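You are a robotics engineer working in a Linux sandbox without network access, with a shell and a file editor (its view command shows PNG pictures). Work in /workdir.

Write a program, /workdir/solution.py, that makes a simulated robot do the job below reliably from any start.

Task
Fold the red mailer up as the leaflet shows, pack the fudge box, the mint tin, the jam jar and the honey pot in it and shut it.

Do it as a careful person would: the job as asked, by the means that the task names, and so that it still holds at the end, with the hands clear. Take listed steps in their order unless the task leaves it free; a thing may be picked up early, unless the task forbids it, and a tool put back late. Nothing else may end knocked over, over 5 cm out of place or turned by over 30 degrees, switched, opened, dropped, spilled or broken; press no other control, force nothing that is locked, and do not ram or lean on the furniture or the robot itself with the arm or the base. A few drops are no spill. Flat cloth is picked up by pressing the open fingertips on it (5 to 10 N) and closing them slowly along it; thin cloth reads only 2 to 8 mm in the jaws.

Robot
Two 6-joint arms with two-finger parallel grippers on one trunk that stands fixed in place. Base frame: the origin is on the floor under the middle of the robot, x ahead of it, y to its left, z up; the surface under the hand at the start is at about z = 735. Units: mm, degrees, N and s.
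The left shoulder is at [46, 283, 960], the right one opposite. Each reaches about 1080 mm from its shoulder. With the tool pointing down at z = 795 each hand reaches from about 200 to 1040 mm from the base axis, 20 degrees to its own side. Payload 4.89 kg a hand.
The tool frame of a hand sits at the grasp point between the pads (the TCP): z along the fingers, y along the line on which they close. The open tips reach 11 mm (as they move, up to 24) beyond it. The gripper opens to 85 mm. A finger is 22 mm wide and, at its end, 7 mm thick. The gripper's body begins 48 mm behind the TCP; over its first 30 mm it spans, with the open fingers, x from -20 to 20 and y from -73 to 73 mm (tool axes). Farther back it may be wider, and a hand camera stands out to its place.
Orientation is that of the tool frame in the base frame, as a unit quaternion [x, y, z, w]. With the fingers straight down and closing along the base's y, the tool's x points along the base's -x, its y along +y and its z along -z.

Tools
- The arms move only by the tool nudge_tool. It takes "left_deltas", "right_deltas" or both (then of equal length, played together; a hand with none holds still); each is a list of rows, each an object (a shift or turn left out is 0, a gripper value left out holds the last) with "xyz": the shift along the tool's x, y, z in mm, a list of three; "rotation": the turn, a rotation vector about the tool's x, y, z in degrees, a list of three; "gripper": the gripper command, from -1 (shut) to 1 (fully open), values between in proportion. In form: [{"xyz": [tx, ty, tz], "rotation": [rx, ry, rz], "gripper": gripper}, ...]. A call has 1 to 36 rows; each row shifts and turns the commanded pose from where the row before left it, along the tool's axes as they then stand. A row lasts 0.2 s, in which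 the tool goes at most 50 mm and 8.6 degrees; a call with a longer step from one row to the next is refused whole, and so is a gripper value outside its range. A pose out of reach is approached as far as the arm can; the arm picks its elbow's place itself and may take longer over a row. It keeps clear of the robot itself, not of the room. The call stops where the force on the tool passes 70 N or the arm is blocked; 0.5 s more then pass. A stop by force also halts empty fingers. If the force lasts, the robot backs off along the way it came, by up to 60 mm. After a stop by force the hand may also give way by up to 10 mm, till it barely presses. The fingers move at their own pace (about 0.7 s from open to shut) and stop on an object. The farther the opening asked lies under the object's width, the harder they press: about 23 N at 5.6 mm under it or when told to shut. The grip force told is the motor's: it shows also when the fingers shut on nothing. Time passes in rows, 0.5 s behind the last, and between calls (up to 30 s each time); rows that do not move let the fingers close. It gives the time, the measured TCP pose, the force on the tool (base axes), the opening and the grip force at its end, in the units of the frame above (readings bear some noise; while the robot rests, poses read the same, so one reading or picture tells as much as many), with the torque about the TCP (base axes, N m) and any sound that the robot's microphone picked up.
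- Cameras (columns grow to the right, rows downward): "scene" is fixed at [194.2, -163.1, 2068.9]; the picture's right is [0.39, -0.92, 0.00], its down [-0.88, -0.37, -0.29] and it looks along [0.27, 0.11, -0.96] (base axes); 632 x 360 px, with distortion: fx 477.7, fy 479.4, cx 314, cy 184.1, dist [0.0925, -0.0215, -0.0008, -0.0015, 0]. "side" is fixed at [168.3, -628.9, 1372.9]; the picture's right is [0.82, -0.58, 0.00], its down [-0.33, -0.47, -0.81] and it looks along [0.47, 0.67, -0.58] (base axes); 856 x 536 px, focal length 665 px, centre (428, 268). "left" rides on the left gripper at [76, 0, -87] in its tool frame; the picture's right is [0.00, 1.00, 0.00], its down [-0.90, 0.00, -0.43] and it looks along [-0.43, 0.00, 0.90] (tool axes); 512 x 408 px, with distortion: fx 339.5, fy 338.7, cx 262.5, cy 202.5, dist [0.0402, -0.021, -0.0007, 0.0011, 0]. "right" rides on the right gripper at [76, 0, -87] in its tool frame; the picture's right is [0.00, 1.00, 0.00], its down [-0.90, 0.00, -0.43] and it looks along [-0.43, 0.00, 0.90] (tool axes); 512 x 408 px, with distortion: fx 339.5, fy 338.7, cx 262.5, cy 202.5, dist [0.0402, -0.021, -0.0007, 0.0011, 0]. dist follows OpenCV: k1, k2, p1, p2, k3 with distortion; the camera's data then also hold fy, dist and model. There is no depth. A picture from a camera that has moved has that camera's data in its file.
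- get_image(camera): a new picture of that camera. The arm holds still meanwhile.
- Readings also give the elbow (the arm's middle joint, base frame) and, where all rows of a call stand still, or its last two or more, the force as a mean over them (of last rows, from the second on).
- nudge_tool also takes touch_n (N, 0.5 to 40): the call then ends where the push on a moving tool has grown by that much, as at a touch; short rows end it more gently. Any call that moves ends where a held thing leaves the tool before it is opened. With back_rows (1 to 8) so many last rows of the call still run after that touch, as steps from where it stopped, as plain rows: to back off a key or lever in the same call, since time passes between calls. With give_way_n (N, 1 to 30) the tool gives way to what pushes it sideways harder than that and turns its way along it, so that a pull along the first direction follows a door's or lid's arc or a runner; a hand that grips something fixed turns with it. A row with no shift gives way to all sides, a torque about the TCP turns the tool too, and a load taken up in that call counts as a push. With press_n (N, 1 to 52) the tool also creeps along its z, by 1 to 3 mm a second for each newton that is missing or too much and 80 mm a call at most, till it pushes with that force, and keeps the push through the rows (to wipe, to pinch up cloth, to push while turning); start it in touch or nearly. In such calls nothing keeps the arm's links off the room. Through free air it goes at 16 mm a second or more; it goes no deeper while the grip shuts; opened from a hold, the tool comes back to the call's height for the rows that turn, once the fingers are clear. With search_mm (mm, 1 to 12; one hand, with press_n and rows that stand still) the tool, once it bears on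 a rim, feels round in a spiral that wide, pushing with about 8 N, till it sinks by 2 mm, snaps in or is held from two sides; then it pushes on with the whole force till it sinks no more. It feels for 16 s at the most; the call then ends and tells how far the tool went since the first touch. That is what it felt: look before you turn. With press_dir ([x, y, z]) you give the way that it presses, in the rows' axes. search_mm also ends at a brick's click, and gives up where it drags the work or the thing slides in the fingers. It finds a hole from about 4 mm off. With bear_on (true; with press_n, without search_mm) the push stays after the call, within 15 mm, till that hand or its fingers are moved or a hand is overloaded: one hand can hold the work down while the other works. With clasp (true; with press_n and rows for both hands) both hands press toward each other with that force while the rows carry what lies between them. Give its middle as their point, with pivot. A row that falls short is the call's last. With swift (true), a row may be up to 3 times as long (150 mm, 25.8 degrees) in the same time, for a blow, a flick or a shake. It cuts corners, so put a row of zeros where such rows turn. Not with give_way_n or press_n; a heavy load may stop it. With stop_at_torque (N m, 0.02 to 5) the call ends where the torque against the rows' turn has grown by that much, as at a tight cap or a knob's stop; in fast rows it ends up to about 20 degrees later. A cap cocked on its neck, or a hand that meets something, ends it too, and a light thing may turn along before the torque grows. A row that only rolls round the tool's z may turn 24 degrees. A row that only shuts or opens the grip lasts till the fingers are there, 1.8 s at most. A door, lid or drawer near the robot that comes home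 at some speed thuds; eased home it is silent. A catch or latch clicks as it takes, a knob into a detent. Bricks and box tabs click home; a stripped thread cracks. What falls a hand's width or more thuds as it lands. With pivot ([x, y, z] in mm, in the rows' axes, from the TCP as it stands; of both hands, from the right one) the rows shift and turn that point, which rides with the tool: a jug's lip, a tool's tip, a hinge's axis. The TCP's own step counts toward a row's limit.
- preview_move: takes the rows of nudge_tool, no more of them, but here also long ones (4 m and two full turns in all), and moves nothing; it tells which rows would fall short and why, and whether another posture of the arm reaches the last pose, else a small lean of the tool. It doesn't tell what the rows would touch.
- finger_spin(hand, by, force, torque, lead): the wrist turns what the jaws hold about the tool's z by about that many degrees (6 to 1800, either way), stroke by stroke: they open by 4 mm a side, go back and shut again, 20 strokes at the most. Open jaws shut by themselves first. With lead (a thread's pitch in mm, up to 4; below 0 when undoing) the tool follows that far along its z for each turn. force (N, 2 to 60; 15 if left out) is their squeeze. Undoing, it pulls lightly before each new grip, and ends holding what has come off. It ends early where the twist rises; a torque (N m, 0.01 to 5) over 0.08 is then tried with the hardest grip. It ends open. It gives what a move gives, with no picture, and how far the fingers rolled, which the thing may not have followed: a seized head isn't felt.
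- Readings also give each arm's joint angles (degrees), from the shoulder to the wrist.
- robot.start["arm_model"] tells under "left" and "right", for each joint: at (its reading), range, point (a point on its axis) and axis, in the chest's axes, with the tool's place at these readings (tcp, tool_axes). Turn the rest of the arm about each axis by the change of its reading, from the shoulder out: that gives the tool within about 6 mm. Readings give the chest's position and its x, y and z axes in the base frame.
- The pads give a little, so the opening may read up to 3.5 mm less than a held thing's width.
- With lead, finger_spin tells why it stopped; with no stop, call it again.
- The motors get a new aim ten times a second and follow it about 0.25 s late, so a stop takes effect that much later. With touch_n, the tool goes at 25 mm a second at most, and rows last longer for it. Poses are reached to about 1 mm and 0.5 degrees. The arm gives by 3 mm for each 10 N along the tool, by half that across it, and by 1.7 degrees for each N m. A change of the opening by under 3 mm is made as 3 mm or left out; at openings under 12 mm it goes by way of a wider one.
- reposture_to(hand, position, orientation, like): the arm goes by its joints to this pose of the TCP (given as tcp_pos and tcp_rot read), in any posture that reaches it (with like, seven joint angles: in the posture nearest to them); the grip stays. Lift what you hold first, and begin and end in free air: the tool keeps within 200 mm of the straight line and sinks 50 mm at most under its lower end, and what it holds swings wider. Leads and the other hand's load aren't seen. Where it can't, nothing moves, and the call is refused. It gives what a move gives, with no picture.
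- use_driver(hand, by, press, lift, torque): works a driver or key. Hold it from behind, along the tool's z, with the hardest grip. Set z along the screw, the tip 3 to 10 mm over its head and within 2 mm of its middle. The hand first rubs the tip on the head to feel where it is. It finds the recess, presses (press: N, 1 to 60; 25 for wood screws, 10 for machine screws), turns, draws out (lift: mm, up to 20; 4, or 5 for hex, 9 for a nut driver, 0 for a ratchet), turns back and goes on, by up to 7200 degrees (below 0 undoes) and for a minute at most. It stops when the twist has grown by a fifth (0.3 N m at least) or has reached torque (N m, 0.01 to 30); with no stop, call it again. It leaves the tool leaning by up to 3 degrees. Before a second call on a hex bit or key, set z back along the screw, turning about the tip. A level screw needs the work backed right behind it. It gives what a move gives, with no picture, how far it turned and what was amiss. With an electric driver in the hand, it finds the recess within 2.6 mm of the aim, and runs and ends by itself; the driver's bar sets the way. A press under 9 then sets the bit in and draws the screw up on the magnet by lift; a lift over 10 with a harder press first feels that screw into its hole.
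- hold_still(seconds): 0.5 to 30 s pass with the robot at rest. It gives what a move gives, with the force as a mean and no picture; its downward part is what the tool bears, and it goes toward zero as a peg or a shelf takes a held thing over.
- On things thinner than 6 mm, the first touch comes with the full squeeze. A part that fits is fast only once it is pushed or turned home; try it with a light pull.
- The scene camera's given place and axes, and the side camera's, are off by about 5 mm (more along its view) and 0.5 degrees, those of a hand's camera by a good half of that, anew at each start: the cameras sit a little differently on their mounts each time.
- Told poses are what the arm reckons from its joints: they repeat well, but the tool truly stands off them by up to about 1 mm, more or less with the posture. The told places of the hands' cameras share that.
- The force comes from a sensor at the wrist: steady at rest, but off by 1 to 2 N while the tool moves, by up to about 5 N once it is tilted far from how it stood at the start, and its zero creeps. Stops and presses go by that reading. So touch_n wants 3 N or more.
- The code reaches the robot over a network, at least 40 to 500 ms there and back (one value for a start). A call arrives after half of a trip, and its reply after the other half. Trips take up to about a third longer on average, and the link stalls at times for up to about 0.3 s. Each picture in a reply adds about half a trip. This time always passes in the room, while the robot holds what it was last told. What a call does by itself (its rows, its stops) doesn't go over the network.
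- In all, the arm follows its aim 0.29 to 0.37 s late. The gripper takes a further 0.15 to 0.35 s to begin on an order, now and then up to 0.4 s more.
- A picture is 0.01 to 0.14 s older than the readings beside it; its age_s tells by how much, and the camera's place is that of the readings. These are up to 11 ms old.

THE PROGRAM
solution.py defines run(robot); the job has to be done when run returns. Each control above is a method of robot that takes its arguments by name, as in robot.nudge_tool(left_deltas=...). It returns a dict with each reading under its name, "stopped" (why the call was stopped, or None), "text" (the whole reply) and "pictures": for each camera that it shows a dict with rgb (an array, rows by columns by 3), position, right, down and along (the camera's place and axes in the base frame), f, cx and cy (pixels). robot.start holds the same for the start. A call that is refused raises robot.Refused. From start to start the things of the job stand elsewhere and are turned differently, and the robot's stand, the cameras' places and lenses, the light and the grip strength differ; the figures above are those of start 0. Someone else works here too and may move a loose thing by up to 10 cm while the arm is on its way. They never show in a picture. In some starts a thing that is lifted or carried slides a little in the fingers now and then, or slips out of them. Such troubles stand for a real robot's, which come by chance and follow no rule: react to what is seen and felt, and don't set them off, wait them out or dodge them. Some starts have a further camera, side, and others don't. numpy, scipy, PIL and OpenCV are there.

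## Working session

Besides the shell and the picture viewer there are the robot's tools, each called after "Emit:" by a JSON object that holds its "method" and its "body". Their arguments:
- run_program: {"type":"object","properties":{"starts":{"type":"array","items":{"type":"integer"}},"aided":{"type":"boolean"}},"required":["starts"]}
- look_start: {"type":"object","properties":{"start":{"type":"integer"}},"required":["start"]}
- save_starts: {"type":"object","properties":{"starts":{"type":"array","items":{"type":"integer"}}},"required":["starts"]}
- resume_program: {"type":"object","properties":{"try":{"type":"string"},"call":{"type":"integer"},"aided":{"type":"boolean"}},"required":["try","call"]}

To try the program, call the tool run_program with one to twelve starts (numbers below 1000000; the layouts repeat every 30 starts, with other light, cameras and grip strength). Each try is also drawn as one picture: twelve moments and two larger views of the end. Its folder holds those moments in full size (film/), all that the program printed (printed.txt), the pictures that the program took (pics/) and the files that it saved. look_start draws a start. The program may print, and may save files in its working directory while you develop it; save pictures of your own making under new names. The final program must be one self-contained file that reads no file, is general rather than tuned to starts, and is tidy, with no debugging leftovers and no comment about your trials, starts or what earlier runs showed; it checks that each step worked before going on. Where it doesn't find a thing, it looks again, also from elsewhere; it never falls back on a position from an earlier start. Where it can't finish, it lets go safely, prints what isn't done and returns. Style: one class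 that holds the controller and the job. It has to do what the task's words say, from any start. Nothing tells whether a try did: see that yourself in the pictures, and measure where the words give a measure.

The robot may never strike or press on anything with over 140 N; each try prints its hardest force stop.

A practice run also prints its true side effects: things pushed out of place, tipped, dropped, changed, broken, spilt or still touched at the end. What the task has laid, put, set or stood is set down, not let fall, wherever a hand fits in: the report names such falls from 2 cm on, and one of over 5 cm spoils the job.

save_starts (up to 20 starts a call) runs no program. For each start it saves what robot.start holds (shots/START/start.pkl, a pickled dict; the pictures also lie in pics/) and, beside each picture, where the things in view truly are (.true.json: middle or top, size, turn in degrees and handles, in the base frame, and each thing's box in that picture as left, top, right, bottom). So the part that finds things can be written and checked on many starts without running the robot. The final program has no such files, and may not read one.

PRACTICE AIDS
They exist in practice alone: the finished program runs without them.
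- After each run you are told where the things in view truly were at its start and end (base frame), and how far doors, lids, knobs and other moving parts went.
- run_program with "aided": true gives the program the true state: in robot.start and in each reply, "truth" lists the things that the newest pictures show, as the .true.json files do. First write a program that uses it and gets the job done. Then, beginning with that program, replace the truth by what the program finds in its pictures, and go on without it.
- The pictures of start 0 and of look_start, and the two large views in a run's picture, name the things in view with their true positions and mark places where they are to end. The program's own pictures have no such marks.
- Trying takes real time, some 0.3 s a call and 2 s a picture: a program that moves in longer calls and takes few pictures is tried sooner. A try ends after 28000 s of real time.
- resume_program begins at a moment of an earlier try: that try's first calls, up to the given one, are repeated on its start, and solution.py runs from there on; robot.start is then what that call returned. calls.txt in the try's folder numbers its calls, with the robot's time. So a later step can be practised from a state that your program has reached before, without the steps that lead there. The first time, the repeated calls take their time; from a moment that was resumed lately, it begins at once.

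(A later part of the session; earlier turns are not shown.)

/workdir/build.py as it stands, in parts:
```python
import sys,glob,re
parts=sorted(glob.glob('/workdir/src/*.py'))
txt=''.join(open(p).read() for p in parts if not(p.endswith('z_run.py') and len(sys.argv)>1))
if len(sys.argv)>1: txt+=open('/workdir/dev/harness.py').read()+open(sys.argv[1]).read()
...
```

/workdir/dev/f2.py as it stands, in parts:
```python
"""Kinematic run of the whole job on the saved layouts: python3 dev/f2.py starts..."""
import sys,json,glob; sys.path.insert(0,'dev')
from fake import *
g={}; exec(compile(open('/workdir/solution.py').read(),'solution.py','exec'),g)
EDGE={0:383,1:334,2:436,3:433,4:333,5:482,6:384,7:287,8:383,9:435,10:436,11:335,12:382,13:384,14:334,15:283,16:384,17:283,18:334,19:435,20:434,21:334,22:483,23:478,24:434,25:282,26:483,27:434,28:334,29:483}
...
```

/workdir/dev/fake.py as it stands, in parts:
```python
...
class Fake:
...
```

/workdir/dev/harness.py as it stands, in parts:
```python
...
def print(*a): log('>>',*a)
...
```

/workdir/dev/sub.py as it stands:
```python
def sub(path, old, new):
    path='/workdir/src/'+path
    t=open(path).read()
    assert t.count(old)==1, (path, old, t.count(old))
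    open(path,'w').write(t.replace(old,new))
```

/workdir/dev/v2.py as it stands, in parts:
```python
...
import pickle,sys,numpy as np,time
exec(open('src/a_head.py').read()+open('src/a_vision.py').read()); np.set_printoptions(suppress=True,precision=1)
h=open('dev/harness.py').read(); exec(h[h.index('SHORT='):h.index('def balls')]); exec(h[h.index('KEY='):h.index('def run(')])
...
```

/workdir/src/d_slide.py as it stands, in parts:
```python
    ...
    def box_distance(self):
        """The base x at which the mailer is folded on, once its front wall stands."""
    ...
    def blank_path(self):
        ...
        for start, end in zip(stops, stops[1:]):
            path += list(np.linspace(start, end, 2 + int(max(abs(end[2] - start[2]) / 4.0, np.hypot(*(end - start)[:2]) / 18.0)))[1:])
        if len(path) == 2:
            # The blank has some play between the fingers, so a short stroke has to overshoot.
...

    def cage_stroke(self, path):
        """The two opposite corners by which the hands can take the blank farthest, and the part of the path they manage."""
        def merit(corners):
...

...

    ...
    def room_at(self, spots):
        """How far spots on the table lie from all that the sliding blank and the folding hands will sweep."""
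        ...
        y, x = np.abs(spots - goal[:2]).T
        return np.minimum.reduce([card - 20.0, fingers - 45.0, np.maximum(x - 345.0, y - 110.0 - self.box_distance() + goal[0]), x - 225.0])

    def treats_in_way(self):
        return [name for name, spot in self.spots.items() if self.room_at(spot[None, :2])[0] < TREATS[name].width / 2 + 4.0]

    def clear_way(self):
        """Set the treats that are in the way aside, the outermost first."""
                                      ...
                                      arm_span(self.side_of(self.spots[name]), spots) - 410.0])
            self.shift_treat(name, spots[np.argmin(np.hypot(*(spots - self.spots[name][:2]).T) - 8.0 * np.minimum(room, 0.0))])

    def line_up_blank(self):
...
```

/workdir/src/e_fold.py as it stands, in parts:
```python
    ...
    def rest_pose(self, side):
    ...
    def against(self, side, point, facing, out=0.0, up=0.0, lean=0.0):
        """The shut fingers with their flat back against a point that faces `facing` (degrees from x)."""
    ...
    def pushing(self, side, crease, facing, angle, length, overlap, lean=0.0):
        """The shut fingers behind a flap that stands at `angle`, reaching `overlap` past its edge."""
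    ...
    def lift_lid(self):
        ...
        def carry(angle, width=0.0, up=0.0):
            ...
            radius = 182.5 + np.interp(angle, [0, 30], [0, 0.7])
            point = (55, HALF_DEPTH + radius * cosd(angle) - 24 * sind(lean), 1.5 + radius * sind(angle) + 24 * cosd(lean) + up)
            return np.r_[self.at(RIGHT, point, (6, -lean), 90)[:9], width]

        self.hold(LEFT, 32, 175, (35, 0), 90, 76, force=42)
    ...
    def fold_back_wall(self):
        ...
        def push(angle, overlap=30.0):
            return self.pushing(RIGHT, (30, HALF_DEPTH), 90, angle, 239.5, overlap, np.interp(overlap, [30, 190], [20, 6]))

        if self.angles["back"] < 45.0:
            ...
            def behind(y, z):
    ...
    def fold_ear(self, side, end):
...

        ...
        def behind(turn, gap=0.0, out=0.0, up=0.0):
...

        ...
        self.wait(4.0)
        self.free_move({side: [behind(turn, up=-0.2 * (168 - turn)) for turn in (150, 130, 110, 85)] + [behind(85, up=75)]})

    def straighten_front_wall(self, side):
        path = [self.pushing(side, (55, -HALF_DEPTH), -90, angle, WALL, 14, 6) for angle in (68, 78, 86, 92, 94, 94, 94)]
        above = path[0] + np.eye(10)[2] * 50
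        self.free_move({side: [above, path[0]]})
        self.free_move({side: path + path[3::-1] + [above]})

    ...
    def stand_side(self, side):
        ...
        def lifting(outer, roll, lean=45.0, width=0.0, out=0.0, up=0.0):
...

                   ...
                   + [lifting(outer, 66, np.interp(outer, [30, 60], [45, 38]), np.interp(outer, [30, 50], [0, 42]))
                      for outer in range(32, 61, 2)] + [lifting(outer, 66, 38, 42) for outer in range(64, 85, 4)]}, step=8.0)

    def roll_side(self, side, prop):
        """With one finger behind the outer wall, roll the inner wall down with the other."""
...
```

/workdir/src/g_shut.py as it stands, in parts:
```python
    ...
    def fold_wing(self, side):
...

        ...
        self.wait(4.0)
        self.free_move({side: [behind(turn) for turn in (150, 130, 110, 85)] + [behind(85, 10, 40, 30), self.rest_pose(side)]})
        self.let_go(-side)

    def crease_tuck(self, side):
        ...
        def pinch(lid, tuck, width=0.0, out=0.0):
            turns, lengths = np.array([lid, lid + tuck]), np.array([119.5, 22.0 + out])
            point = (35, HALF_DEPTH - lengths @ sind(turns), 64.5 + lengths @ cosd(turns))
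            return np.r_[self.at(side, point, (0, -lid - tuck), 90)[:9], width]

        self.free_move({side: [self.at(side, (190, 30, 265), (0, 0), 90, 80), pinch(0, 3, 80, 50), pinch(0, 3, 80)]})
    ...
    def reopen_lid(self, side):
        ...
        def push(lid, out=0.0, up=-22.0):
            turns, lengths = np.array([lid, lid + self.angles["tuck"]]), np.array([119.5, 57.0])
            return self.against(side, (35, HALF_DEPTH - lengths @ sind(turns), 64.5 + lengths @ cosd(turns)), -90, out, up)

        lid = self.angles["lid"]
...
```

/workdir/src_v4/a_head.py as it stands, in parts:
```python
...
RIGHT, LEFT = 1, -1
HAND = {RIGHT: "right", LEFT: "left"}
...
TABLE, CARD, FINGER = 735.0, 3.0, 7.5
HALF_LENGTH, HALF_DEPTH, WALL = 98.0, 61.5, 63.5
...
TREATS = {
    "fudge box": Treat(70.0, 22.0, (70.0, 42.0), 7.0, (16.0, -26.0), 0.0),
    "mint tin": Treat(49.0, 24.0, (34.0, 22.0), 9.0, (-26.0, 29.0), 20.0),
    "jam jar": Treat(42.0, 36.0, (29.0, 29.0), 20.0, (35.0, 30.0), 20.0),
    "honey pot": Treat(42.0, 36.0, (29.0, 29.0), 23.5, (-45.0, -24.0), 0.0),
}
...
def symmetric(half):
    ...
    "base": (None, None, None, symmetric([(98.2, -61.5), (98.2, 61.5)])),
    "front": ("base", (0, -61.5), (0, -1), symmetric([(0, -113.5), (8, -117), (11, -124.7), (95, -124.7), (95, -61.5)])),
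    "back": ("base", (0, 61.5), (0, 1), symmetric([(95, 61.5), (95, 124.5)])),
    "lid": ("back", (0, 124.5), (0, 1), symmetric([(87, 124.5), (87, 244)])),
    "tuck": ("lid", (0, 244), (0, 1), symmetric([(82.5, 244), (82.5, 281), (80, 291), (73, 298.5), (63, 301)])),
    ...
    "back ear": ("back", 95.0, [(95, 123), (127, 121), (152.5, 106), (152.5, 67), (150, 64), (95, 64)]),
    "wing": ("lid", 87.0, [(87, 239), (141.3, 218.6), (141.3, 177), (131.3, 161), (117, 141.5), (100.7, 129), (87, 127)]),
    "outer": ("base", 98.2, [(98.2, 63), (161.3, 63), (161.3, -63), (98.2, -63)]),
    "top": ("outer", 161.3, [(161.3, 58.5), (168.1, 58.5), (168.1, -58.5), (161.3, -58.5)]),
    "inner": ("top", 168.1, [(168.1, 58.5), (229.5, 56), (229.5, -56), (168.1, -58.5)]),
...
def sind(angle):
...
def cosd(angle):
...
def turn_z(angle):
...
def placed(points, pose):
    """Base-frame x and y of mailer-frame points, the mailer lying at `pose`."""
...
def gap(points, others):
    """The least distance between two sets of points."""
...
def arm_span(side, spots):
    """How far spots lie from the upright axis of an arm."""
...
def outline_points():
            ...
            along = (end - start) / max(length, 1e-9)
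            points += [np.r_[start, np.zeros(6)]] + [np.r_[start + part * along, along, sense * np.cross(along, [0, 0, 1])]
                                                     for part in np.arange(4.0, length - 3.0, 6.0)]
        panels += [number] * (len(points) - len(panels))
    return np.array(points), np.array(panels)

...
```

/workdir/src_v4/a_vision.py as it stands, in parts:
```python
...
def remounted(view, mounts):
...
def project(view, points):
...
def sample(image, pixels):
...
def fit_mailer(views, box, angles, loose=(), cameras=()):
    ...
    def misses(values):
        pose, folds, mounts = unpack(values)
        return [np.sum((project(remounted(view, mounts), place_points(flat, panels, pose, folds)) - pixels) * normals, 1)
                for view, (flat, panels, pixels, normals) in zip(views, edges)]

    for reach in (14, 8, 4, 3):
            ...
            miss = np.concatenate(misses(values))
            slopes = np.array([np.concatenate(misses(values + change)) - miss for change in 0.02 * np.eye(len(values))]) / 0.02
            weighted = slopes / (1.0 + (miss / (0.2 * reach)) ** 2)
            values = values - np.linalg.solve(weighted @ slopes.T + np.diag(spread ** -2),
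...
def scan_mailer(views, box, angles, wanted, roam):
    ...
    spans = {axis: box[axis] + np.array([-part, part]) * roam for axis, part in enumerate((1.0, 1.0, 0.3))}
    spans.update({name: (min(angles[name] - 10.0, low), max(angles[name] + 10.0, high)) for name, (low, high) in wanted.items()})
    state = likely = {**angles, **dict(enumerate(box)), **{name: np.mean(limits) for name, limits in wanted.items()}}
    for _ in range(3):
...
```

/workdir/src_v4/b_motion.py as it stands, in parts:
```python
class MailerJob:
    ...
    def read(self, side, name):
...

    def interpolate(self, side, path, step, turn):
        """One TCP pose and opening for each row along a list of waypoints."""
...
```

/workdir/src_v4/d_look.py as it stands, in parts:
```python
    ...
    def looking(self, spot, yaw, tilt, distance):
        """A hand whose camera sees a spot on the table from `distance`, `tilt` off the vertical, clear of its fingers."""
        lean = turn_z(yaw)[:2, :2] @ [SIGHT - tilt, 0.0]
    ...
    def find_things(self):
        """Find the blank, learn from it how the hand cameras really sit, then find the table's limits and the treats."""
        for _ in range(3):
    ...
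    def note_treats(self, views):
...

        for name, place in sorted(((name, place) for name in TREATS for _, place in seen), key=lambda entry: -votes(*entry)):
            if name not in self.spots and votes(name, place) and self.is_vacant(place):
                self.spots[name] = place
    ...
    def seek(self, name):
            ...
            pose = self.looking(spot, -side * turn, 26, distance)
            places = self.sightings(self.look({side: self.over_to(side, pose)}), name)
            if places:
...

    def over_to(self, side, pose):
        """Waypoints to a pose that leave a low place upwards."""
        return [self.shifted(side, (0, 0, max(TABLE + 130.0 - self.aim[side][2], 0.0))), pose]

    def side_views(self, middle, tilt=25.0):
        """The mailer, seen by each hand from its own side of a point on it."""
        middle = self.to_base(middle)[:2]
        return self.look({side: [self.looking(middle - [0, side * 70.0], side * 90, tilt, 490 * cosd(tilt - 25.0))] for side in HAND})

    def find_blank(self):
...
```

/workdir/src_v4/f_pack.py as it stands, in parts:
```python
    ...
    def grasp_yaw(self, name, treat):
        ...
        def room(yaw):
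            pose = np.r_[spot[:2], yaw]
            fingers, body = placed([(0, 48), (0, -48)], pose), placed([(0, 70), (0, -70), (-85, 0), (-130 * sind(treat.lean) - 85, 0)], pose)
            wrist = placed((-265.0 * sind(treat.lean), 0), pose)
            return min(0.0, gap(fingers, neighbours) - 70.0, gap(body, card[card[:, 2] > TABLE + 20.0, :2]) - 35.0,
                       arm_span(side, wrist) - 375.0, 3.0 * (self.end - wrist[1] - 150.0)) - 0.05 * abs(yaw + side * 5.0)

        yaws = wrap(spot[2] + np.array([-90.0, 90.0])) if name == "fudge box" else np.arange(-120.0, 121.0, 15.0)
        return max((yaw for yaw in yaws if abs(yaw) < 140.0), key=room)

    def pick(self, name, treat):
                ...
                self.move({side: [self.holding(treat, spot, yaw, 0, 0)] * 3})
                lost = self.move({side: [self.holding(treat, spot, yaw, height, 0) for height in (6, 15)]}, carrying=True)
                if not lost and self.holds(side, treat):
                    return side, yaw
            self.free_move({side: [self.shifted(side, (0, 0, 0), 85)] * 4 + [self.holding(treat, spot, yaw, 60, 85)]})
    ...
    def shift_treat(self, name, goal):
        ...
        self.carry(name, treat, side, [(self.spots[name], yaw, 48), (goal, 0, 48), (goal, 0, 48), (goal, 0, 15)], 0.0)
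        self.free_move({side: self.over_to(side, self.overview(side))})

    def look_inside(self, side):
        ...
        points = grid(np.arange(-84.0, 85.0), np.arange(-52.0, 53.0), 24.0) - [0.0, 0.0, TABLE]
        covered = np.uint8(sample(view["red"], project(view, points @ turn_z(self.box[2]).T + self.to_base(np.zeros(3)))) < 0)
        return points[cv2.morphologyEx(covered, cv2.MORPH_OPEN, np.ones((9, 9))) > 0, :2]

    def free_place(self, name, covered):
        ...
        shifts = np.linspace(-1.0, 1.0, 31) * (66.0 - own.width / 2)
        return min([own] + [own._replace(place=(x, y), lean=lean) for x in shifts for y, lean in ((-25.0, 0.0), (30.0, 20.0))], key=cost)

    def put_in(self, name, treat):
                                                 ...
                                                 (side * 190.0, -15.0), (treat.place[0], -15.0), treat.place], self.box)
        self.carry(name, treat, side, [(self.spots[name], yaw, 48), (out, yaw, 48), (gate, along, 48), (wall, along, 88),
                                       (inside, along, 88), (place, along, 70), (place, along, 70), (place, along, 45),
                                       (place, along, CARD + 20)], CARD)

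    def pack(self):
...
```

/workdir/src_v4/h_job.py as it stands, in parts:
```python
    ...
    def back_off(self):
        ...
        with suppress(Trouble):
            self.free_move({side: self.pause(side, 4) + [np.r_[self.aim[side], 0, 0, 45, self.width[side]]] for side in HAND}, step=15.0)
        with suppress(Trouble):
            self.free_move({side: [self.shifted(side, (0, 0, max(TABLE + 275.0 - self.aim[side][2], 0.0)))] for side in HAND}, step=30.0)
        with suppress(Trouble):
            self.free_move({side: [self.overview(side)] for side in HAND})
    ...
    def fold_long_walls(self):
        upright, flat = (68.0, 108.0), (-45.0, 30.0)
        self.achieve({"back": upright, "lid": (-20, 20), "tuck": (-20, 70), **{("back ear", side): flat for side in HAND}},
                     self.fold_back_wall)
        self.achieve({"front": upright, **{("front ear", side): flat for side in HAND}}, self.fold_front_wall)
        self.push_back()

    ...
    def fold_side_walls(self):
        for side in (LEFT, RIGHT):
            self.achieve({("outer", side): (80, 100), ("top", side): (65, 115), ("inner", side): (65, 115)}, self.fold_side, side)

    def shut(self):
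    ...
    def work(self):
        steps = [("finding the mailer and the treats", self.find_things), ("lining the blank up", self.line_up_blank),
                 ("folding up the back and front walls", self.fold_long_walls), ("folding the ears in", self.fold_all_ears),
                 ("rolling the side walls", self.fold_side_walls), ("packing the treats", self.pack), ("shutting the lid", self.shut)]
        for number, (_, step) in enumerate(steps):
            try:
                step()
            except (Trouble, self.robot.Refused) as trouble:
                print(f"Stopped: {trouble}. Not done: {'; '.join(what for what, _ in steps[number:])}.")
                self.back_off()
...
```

```bash
cd /workdir && cp solution.py dev/pre_tidy.py && python3 - <<'EOF'
import sys; sys.path.insert(0,'dev')
from sub import sub
sub('a_head.py','''    "front": ("base", (0, -61.5), (0, -1), symmetric([(0, -113.5), (8, -117), (11, -124.7), (95, -124.7), (95, -61.5)])),
''','''    "front": ("base", (0, -61.5), (0, -1),
              symmetric([(0, -113.5), (8, -117), (11, -124.7), (95, -124.7), (95, -61.5)])),
''')
sub('a_head.py','''    "wing": ("lid", 87.0, [(87, 239), (141.3, 218.6), (141.3, 177), (131.3, 161), (117, 141.5), (100.7, 129), (87, 127)]),
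''','''    "wing": ("lid", 87.0,
             [(87, 239), (141.3, 218.6), (141.3, 177), (131.3, 161), (117, 141.5), (100.7, 129), (87, 127)]),
''')
sub('a_head.py','''            points += [np.r_[start, np.zeros(6)]] + [np.r_[start + part * along, along, sense * np.cross(along, [0, 0, 1])]
                                                     for part in np.arange(4.0, length - 3.0, 6.0)]
''','''            outward = sense * np.cross(along, [0, 0, 1])
            points.append(np.r_[start, np.zeros(6)])
            points += [np.r_[start + part * along, along, outward] for part in np.arange(4.0, length - 3.0, 6.0)]
''')
sub('a_vision.py','''        return [np.sum((project(remounted(view, mounts), place_points(flat, panels, pose, folds)) - pixels) * normals, 1)
                for view, (flat, panels, pixels, normals) in zip(views, edges)]
''','''        return [np.sum((project(remounted(view, mounts), place_points(flat, panels, pose, folds)) - seen) * normals, 1)
                for view, (flat, panels, seen, normals) in zip(views, edges)]
''')
sub('a_vision.py','''            slopes = np.array([np.concatenate(misses(values + change)) - miss for change in 0.02 * np.eye(len(values))]) / 0.02
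''','''            slopes = np.array([(np.concatenate(misses(values + change)) - miss) / 0.02
                               for change in 0.02 * np.eye(len(values))])
''')
sub('a_vision.py','''    spans.update({name: (min(angles[name] - 10.0, low), max(angles[name] + 10.0, high)) for name, (low, high) in wanted.items()})
''','''    for name, (low, high) in wanted.items():
        spans[name] = (min(angles[name] - 10.0, low), max(angles[name] + 10.0, high))
''')
sub('d_look.py','''"""A hand whose camera sees a spot on the table from `distance`, `tilt` off the vertical, clear of its fingers."""''',
'''"""A hand whose camera sees a spot on the table from `distance`, `tilt` off the vertical, past its fingers."""''')
sub('d_look.py','''"""Find the blank, learn from it how the hand cameras really sit, then find the table's limits and the treats."""''',
'''"""Find the blank, learn from it how the hand cameras sit, then find the table's limits and the treats."""''')
sub('d_look.py','''        for name, place in sorted(((name, place) for name in TREATS for _, place in seen), key=lambda entry: -votes(*entry)):
''','''        candidates = [(name, place) for name in TREATS for _, place in seen]
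        for name, place in sorted(candidates, key=lambda candidate: -votes(*candidate)):
''')
sub('d_look.py','''        middle = self.to_base(middle)[:2]
        return self.look({side: [self.looking(middle - [0, side * 70.0], side * 90, tilt, 490 * cosd(tilt - 25.0))] for side in HAND})
''','''        middle, distance = self.to_base(middle)[:2], 490.0 * cosd(tilt - 25.0)
        return self.look({side: [self.looking(middle - [0, side * 70.0], side * 90, tilt, distance)] for side in HAND})
''')
sub('d_slide.py','''            path += list(np.linspace(start, end, 2 + int(max(abs(end[2] - start[2]) / 4.0, np.hypot(*(end - start)[:2]) / 18.0)))[1:])
''','''            steps = int(max(abs(end[2] - start[2]) / 4.0, np.hypot(*(end - start)[:2]) / 18.0))
            path += list(np.linspace(start, end, 2 + steps)[1:])
''')
sub('d_slide.py','''"""The two opposite corners by which the hands can take the blank farthest, and the part of the path they manage."""''',
'''"""The two opposite corners by which the hands can take the blank farthest along a path, and that part of it."""''')
sub('d_slide.py','''        return np.minimum.reduce([card - 20.0, fingers - 45.0, np.maximum(x - 345.0, y - 110.0 - self.box_distance() + goal[0]), x - 225.0])
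''','''        hands = np.maximum(x - 345.0, y - 110.0 - self.box_distance() + goal[0])
        return np.minimum.reduce([card - 20.0, fingers - 45.0, hands, x - 225.0])
''')
sub('d_slide.py','''        return [name for name, spot in self.spots.items() if self.room_at(spot[None, :2])[0] < TREATS[name].width / 2 + 4.0]
''','''        return [name for name, spot in self.spots.items()
                if self.room_at(spot[None, :2])[0] < TREATS[name].width / 2 + 4.0]
''')
sub('d_slide.py','''            self.shift_treat(name, spots[np.argmin(np.hypot(*(spots - self.spots[name][:2]).T) - 8.0 * np.minimum(room, 0.0))])
''','''            distance = np.hypot(*(spots - self.spots[name][:2]).T)
            self.shift_treat(name, spots[np.argmin(distance - 8.0 * np.minimum(room, 0.0))])
''')
sub('e_fold.py','''            point = (55, HALF_DEPTH + radius * cosd(angle) - 24 * sind(lean), 1.5 + radius * sind(angle) + 24 * cosd(lean) + up)
''','''            point = (55, HALF_DEPTH + radius * cosd(angle) - 24 * sind(lean),
                     CARD / 2 + radius * sind(angle) + 24 * cosd(lean) + up)
''')
sub('e_fold.py','''            return self.pushing(RIGHT, (30, HALF_DEPTH), 90, angle, 239.5, overlap, np.interp(overlap, [30, 190], [20, 6]))
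''','''            lean = np.interp(overlap, [30, 190], [20, 6])
            return self.pushing(RIGHT, (30, HALF_DEPTH), 90, angle, 239.5, overlap, lean)
''')
sub('e_fold.py','''        self.free_move({side: [behind(turn, up=-0.2 * (168 - turn)) for turn in (150, 130, 110, 85)] + [behind(85, up=75)]})
''','''        self.free_move({side: [behind(turn, up=-0.2 * (168 - turn)) for turn in (150, 130, 110, 85)]
                        + [behind(85, up=75)]})
''')
sub('e_fold.py','''        path = [self.pushing(side, (55, -HALF_DEPTH), -90, angle, WALL, 14, 6) for angle in (68, 78, 86, 92, 94, 94, 94)]
''','''        path = [self.pushing(side, (55, -HALF_DEPTH), -90, angle, WALL, 14, 6)
                for angle in (68, 78, 86, 92, 94, 94, 94)]
''')
sub('e_fold.py','''                      for outer in range(32, 61, 2)] + [lifting(outer, 66, 38, 42) for outer in range(64, 85, 4)]}, step=8.0)
''','''                      for outer in range(32, 61, 2)]
                   + [lifting(outer, 66, 38, 42) for outer in range(64, 85, 4)]}, step=8.0)
''')
sub('f_pack.py','''            fingers, body = placed([(0, 48), (0, -48)], pose), placed([(0, 70), (0, -70), (-85, 0), (-130 * sind(treat.lean) - 85, 0)], pose)
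            wrist = placed((-265.0 * sind(treat.lean), 0), pose)
            return min(0.0, gap(fingers, neighbours) - 70.0, gap(body, card[card[:, 2] > TABLE + 20.0, :2]) - 35.0,
                       arm_span(side, wrist) - 375.0, 3.0 * (self.end - wrist[1] - 150.0)) - 0.05 * abs(yaw + side * 5.0)
''','''            fingers = placed([(0, 48), (0, -48)], pose)
            body = placed([(0, 70), (0, -70), (-85, 0), (-130 * sind(treat.lean) - 85, 0)], pose)
            wrist = placed((-265.0 * sind(treat.lean), 0), pose)
            return min(0.0, gap(fingers, neighbours) - 70.0, gap(body, card[card[:, 2] > TABLE + 20.0, :2]) - 35.0,
                       arm_span(side, wrist) - 375.0, 3.0 * (self.end - wrist[1] - 150.0))
''')
sub('f_pack.py','''        return max((yaw for yaw in yaws if abs(yaw) < 140.0), key=room)
''','''        return max((yaw for yaw in yaws if abs(yaw) < 140.0), key=lambda yaw: room(yaw) - 0.05 * abs(yaw + side * 5.0))
''')
sub('f_pack.py','''                lost = self.move({side: [self.holding(treat, spot, yaw, height, 0) for height in (6, 15)]}, carrying=True)
                if not lost and self.holds(side, treat):
''','''                lift = [self.holding(treat, spot, yaw, height, 0) for height in (6, 15)]
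                if not self.move({side: lift}, carrying=True) and self.holds(side, treat):
''')
sub('f_pack.py','''        covered = np.uint8(sample(view["red"], project(view, points @ turn_z(self.box[2]).T + self.to_base(np.zeros(3)))) < 0)
''','''        pixels = project(view, points @ turn_z(self.box[2]).T + self.to_base(np.zeros(3)))
        covered = np.uint8(sample(view["red"], pixels) < 0)
''')
sub('f_pack.py','''        return min([own] + [own._replace(place=(x, y), lean=lean) for x in shifts for y, lean in ((-25.0, 0.0), (30.0, 20.0))], key=cost)
''','''        others = [own._replace(place=(x, y), lean=lean) for x in shifts for y, lean in ((-25.0, 0.0), (30.0, 20.0))]
        return min([own] + others, key=cost)
''')
sub('f_pack.py','''        self.carry(name, treat, side, [(self.spots[name], yaw, 48), (out, yaw, 48), (gate, along, 48), (wall, along, 88),
                                       (inside, along, 88), (place, along, 70), (place, along, 70), (place, along, 45),
                                       (place, along, CARD + 20)], CARD)
''','''        stops = [(self.spots[name], yaw, 48), (out, yaw, 48), (gate, along, 48), (wall, along, 88), (inside, along, 88)]
        self.carry(name, treat, side, stops + [(place, along, height) for height in (70, 70, 45, CARD + 20)], CARD)
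''')
sub('g_shut.py','''        self.free_move({side: [behind(turn) for turn in (150, 130, 110, 85)] + [behind(85, 10, 40, 30), self.rest_pose(side)]})
''','''        self.free_move({side: [behind(turn) for turn in (150, 130, 110, 85)]
                        + [behind(85, 10, 40, 30), self.rest_pose(side)]})
''')
sub('g_shut.py','''            return self.against(side, (35, HALF_DEPTH - lengths @ sind(turns), 64.5 + lengths @ cosd(turns)), -90, out, up)
''','''            point = (35, HALF_DEPTH - lengths @ sind(turns), 64.5 + lengths @ cosd(turns))
            return self.against(side, point, -90, out, up)
''')
sub('h_job.py','''            self.free_move({side: self.pause(side, 4) + [np.r_[self.aim[side], 0, 0, 45, self.width[side]]] for side in HAND}, step=15.0)
''','''            self.free_move({side: self.pause(side, 4) + [np.r_[self.aim[side], 0, 0, 45, self.width[side]]]
                            for side in HAND}, step=15.0)
''')
sub('h_job.py','''            self.free_move({side: [self.shifted(side, (0, 0, max(TABLE + 275.0 - self.aim[side][2], 0.0)))] for side in HAND}, step=30.0)
''','''            self.free_move({side: [self.raised(side, 275.0)] for side in HAND}, step=30.0)
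''')
sub('b_motion.py','''    def interpolate(self, side''','''    def raised(self, side, height):
        """The present aim, at least this high above the table."""
        return self.shifted(side, (0, 0, max(TABLE + height - self.aim[side][2], 0.0)))

    def interpolate(self, side''')
sub('d_look.py','''    def over_to(self, side, pose):
        """Waypoints to a pose that leave a low place upwards."""
        return [self.shifted(side, (0, 0, max(TABLE + 130.0 - self.aim[side][2], 0.0))), pose]

''','')
sub('d_look.py','self.look({side: self.over_to(side, pose)})','self.look({side: [self.raised(side, 130.0), pose]})')
sub('f_pack.py','self.free_move({side: self.over_to(side, self.overview(side))})','self.free_move({side: [self.raised(side, 130.0), self.overview(side)]})')
sub('h_job.py','''        self.achieve({"back": upright, "lid": (-20, 20), "tuck": (-20, 70), **{("back ear", side): flat for side in HAND}},
                     self.fold_back_wall)
        self.achieve({"front": upright, **{("front ear", side): flat for side in HAND}}, self.fold_front_wall)
''','''        back_ears, front_ears = ({(ear, side): flat for side in HAND} for ear in ("back ear", "front ear"))
        self.achieve({"back": upright, "lid": (-20, 20), "tuck": (-20, 70), **back_ears}, self.fold_back_wall)
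        self.achieve({"front": upright, **front_ears}, self.fold_front_wall)
''')
sub('h_job.py','''            self.achieve({("outer", side): (80, 100), ("top", side): (65, 115), ("inner", side): (65, 115)}, self.fold_side, side)
''','''            rolled = {("outer", side): (80, 100), ("top", side): (65, 115), ("inner", side): (65, 115)}
            self.achieve(rolled, self.fold_side, side)
''')
sub('h_job.py','''        steps = [("finding the mailer and the treats", self.find_things), ("lining the blank up", self.line_up_blank),
                 ("folding up the back and front walls", self.fold_long_walls), ("folding the ears in", self.fold_all_ears),
                 ("rolling the side walls", self.fold_side_walls), ("packing the treats", self.pack), ("shutting the lid", self.shut)]
''','''        steps = [("finding the mailer and the treats", self.find_things),
                 ("lining the blank up", self.line_up_blank),
                 ("folding up the back and front walls", self.fold_long_walls),
                 ("folding the ears in", self.fold_all_ears),
                 ("rolling the side walls", self.fold_side_walls),
                 ("packing the treats", self.pack),
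                 ("shutting the lid", self.shut)]
''')
import glob
for f in sorted(glob.glob('src/*.py')):
    t=open(f).read().strip('\n')+'\n'
    name=f.split('/')[-1]
    lead={'a_head.py':'','a_vision.py':'\n\n','b_motion.py':'\n\n','z_run.py':'\n\n'}.get(name,'\n')
    open(f,'w').write(lead+t)
EOF
python3 build.py && grep -n '.\{121,\}' solution.py; cat dev/fake.py | head -60; grep -n -B3 -A2 '^class \|# -------' solution.py | head -90
```

```text
"""Kinematic stand-in: python3 dev/fake.py expfile edge...  (reports joint margins, reach, clearances per call)"""
import pickle,sys,numpy as np,traceback,inspect
from scipy.spatial.transform import Rotation as Rot
START=pickle.load(open('/workdir/shots/23/start.pkl','rb'))
CH=np.array([0,0,960.])
def rod(a,t):
    K=np.array([[0,-a[2],a[1]],[a[2],0,-a[0]],[-a[1],a[0],0]]); return np.eye(3)+np.sin(t)*K+(1-np.cos(t))*K@K
class Arm:
    def __init__(s,m):
        s.m={k:np.array(v,float) for k,v in m.items()}; s.q=s.m['at'].copy(); s.J=[0,1,3,4,5,6]
    def fk(s,q):
        R=np.eye(3); t=np.zeros(3); P=[];A=[]
        for i in s.J:
            p,a=s.m['point'][i],s.m['axis'][i]; P.append(R@p+t+CH); A.append(R@a)
            Q=rod(a/np.linalg.norm(a),np.radians(q[i]-s.m['at'][i])); t=R@(p-Q@p)+t; R=R@Q
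        return R@s.m['tcp']+t+CH, R@s.m['tool_axes'].T, np.array(P),np.array(A)
    def ik(s,p,R):
        q=s.q.copy()
        for it in range(40):
            p0,R0,P,A=s.fk(q); e=np.r_[p-p0,200*Rot.from_matrix(R@R0.T).as_rotvec()]
            if np.abs(e).max()<0.05: break
            Jm=np.vstack([np.cross(A,p0-P).T,200*A.T]); d=np.degrees(Jm.T@np.linalg.solve(Jm@Jm.T+25*np.eye(6),e))
            q[s.J]+=d*min(1,15/np.abs(d).max()); q[3]=max(q[3],2)
        s.q=q; return np.abs(e).max()
    def balls(s,w):
        p,R,P,A=s.fk(s.q); B=[]
        def seg(a,b,r): B.extend([*(a+(b-a)*u),r] for u in np.linspace(0,1,int(np.linalg.norm(b-a)/30)+2))
        off=A[1]*np.dot(P[1]-P[0],A[1])
        seg(P[1],P[2]+off-A[1]*np.dot(P[2]-P[0],A[1]),58); seg(P[2],P[3],42); seg(P[3],P[4],45); seg(P[4],P[5],45); seg(P[5],p-R[:,2]*90,45)
        k=w/2; tr=np.sqrt(57.5**2-(k-5.5)**2)-33
        for x,y,z,r in [(76,0,-87,25),(50,0,-110,22),(-48,0,-110,20)]+[(0,g*y,z,r) for g in(1,-1) for y,z,r in((k+4,tr-10,10),(k+4,-10,11),(k+18,-30,16),(k*.25+44,-62,18),(25,-55,22))]: B.append([*(p+R@[x,y,z]),r])
        return np.array(B)
class Fake:
    class Refused(Exception): pass
    END=900
    def __init__(s):
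        s.start=dict(START); s.arm={h:Arm(START['arm_model'][h]) for h in('left','right')}; s.r={k:v for k,v in START.items() if k!='pictures'}
        s.pose={h:[np.array(START[h+'_tcp_pos'],float),Rot.from_quat(START[h+'_tcp_rot']).as_matrix(),85.] for h in s.arm}; s.seen=set()
    def nudge_tool(s,**k):
        n=max(len(k.get(h+'_deltas',[])) for h in s.arm); bad={}
        def note(key,v):
            if key not in bad or v<bad[key]: bad[key]=v
        for i in range(n):
            for h,a in s.arm.items():
                if h+'_deltas' not in k: continue
                row=k[h+'_deltas'][i]; P=s.pose[h]
                assert np.linalg.norm(row['xyz'])<=50 and np.linalg.norm(row['rotation'])<=8.6,row
                P[0]=P[0]+P[1]@row['xyz']; P[1]=P[1]@Rot.from_rotvec(row['rotation'],degrees=True).as_matrix(); P[2]=(row['gripper']+1)*42.5
                e=a.ik(P[0],P[1])
                if e>1: note(h+' SHORT',-e)
                m=np.minimum(a.q-a.m['range'][:,0],a.m['range'][:,1]-a.q)
                for j in a.J:
                    if m[j]<15: note(f'{h} j{j}',m[j])
                if abs(np.sin(np.radians(a.q[5])))<0.35: note(h+' sing',abs(np.sin(np.radians(a.q[5])))*57)
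            B={h:a.balls(s.pose[h][2]) for h,a in s.arm.items()}
            c=(np.linalg.norm(B['left'][:,None,:3]-B['right'][None,:,:3],axis=2)-B['left'][:,None,3]-B['right'][None,:,3]).min()
            if c<30: note('arms',c)
            for h,b in B.items():
                if h+'_deltas' not in k: continue
                big=b[b[:,3]>20]; z=(big[:,2]-big[:,3]).min()-735
65-               for name, (parent, crease, outline) in SIDE_PANELS.items() for side in HAND})
66-
67-
68:class Trouble(Exception):
69-    """A motion or a step did not work."""
70-
71-
72:class OutOfReach(Trouble):
73-    """A hand fell short of its aim."""
74-
--
379-    return bool(np.mean(sample(colour, project(view, side)) @ [1.0, -2.0, 1.0]) > -0.03)
380-
381-
382:class MailerJob:
383-    def __init__(self, robot):
384-        self.robot = robot
--
394-        for side in HAND:
395-            self.take_aim_from_reading(side)
396-
397:    # ---------------------------------------------------------------- controller
398-
399-    def read(self, side, name):
--
533-        """Waypoints that keep a hand still, so that its fingers and its force reading settle."""
534-        return [self.shifted(side, (0, 0, 0))] * rows
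535-
536:    # ---------------------------------------------------------------- looking
537-
538-    def looking(self, spot, yaw, tilt, distance):
--
666-            raise Trouble("the mailer was lost from sight")
667-        self.box, self.angles = fit.box, fit.angles
668-
669:    # ---------------------------------------------------------------- lining the blank up
670-
671-    def work_place(self):
--
769-            self.attempt(self.slide_blank)
770-        raise Trouble("the blank could not be slid to the table's edge")
771-
772:    # ---------------------------------------------------------------- folding
773-
774-    def hold(self, side, x, y, lean=(30, 0), yaw=90.0, width=70.0, force=22.0, top=CARD):
--
1047-        if not first:
1048-            self.let_go(-side)
1049-
1050:    # ---------------------------------------------------------------- packing
1051-
1052-    def holding(self, treat, spot, yaw, height, width):
--
1170-            else:
1171-                raise Trouble(f"the {name} could not be put in the box")
1172-
1173:    # ---------------------------------------------------------------- shutting
1174-
1175-    def fold_wing(self, side):
--
1258-        self.press_lid(LEFT)
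1259-        self.let_go(RIGHT)
1260-
1261:    # ---------------------------------------------------------------- the job
1262-
1263-    def back_off(self):
```

```bash
cd /workdir && python3 - <<'EOF'
t=open('dev/f2.py').read()
t=t.replace("g={}; exec(compile(open('/workdir/solution.py').read()","import os,hashlib\nH=hashlib.md5(); _n=Fake.nudge_tool\ndef _nn(s,**k):\n    H.update(repr([(a,[(np.round(r['xyz'],2)+0.).tolist()+(np.round(r['rotation'],2)+0.).tolist() for r in v] if a.endswith('deltas') else 0) for a,v in k.items()]).encode()); return _n(s,**k)\nFake.nudge_tool=_nn\ng={}; exec(compile(open(os.environ.get('SOL','/workdir/solution.py')).read()")
t+="print('hash',H.hexdigest())\n"
open('dev/f2.py','w').write(t)
EOF
(SOL=dev/pre_tidy.py python3 dev/f2.py 26,5,25 full > /tmp/a.txt &  python3 dev/f2.py 26,5,25 full > /tmp/b.txt; wait); diff /tmp/a.txt /tmp/b.txt && echo same; cat /tmp/b.txt | cut -c1-200
```

```text
6c6
<    ['_nn:7', 'fold_back_wall:879', 'attempt:1259'] {'right j3': 15}
---
>    ['_nn:7', 'fold_back_wall:891', 'attempt:1279'] {'right j3': 15}
11c11
<    ['_nn:7', 'look:15', 'side_views:636'] {'left WALL': 23}
---
>    ['_nn:7', 'look:15', 'side_views:641'] {'left WALL': 23}
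17,30c17,30
<    ['_nn:7', 'look:15', 'side_views:636'] {'right trunk x': 145}
<    ['_nn:7', 'rest:784', 'fold_front_wall:905'] {'right trunk x': 143}
<    ['_nn:7', 'fold_front_wall:909', 'attempt:1259'] {'right trunk x': 105, 'right j3': 15}
<    ['_nn:7', 'raise_edge:821', 'fold_front_wall:910'] {'right trunk x': 125}
<    ['_nn:7', 'raise_edge:825', 'fold_front_wall:910'] {'right trunk x': 129}
<    ['_nn:7', 'raise_edge:835', 'fold_front_wall:910'] {'right trunk x': 129}
<    ['_nn:7', 'fold_front_wall:911', 'attempt:1259'] {'right trunk x': 138}
<    ['_nn:7', 'crease:842', 'fold_front_wall:916'] {'right trunk x': 139}
<    ['_nn:7', 'fold_front_wall:917', 'attempt:1259'] {'right trunk x': 158}
<    ['_nn:7', 'fold_front_wall:918', 'attempt:1259'] {'right trunk x': 152}
<    ['_nn:7', 'look:15', 'side_views:636'] {'right trunk x': 143}
<    ['_nn:7', 'push_back:928', 'fold_long_walls:1278'] {'right trunk x': 133}
<    ['_nn:7', 'push_back:929', 'fold_long_walls:1278'] {'right trunk x': 141}
<    ['_nn:7', 'look:15', 'side_views:636'] {'left WALL': 27}
---
>    ['_nn:7', 'look:15', 'side_views:641'] {'right trunk x': 145}
>    ['_nn:7', 'rest:794', 'fold_front_wall:917'] {'right trunk x': 143}
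>    ['_nn:7', 'fold_front_wall:921', 'attempt:1279'] {'right trunk x': 105, 'right j3': 15}
>    ['_nn:7', 'raise_edge:831', 'fold_front_wall:922'] {'right trunk x': 125}
>    ['_nn:7', 'raise_edge:835', 'fold_front_wall:922'] {'right trunk x': 129}
>    ['_nn:7', 'raise_edge:845', 'fold_front_wall:922'] {'right trunk x': 129}
>    ['_nn:7', 'fold_front_wall:923', 'attempt:1279'] {'right trunk x': 138}
>    ['_nn:7', 'crease:852', 'fold_front_wall:928'] {'right trunk x': 139}
>    ['_nn:7', 'fold_front_wall:929', 'attempt:1279'] {'right trunk x': 158}
>    ['_nn:7', 'fold_front_wall:930', 'attempt:1279'] {'right trunk x': 152}
>    ['_nn:7', 'look:15', 'side_views:641'] {'right trunk x': 143}
>    ['_nn:7', 'push_back:940', 'fold_long_walls:1298'] {'right trunk x': 133}
>    ['_nn:7', 'push_back:941', 'fold_long_walls:1298'] {'right trunk x': 141}
>    ['_nn:7', 'look:15', 'side_views:641'] {'left WALL': 27}
start 26 edge 483 [703.  75.  21.]
   shift honey pot [694. 442.] [718. 475.]
   shift fudge box [ 806. -176.] [ 808. -410.]
   shift mint tin [ 698. -155.] [ 688. -455.]
   strokes 3
   ['_nn:7', 'fold_back_wall:891', 'attempt:1279'] {'right j3': 15}
start 5 edge 482 [635. -77. -58.]
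   shift jam jar [627. 256.] [627. 340.]
   shift honey pot [610. 177.] [747. 250.]
   strokes 1
   ['_nn:7', 'look:15', 'side_views:641'] {'left WALL': 23}
start 25 edge 282 [ 426.  -87. -104.]
   shift fudge box [ 613. -439.] [ 607. -470.]
   shift jam jar [363. 159.] [532. 340.]
   shift mint tin [ 496. -323.] [ 487. -470.]
   strokes 1
   ['_nn:7', 'look:15', 'side_views:641'] {'right trunk x': 145}
   ['_nn:7', 'rest:794', 'fold_front_wall:917'] {'right trunk x': 143}
   ['_nn:7', 'fold_front_wall:921', 'attempt:1279'] {'right trunk x': 105, 'right j3': 15}
   ['_nn:7', 'raise_edge:831', 'fold_front_wall:922'] {'right trunk x': 125}
   ['_nn:7', 'raise_edge:835', 'fold_front_wall:922'] {'right trunk x': 129}
   ['_nn:7', 'raise_edge:845', 'fold_front_wall:922'] {'right trunk x': 129}
   ['_nn:7', 'fold_front_wall:923', 'attempt:1279'] {'right trunk x': 138}
   ['_nn:7', 'crease:852', 'fold_front_wall:928'] {'right trunk x': 139}
   ['_nn:7', 'fold_front_wall:929', 'attempt:1279'] {'right trunk x': 158}
   ['_nn:7', 'fold_front_wall:930', 'attempt:1279'] {'right trunk x': 152}
   ['_nn:7', 'look:15', 'side_views:641'] {'right trunk x': 143}
   ['_nn:7', 'push_back:940', 'fold_long_walls:1298'] {'right trunk x': 133}
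   ['_nn:7', 'push_back:941', 'fold_long_walls:1298'] {'right trunk x': 141}
   ['_nn:7', 'look:15', 'side_views:641'] {'left WALL': 27}
hash c329268a50bf443703fd95720765490f
```

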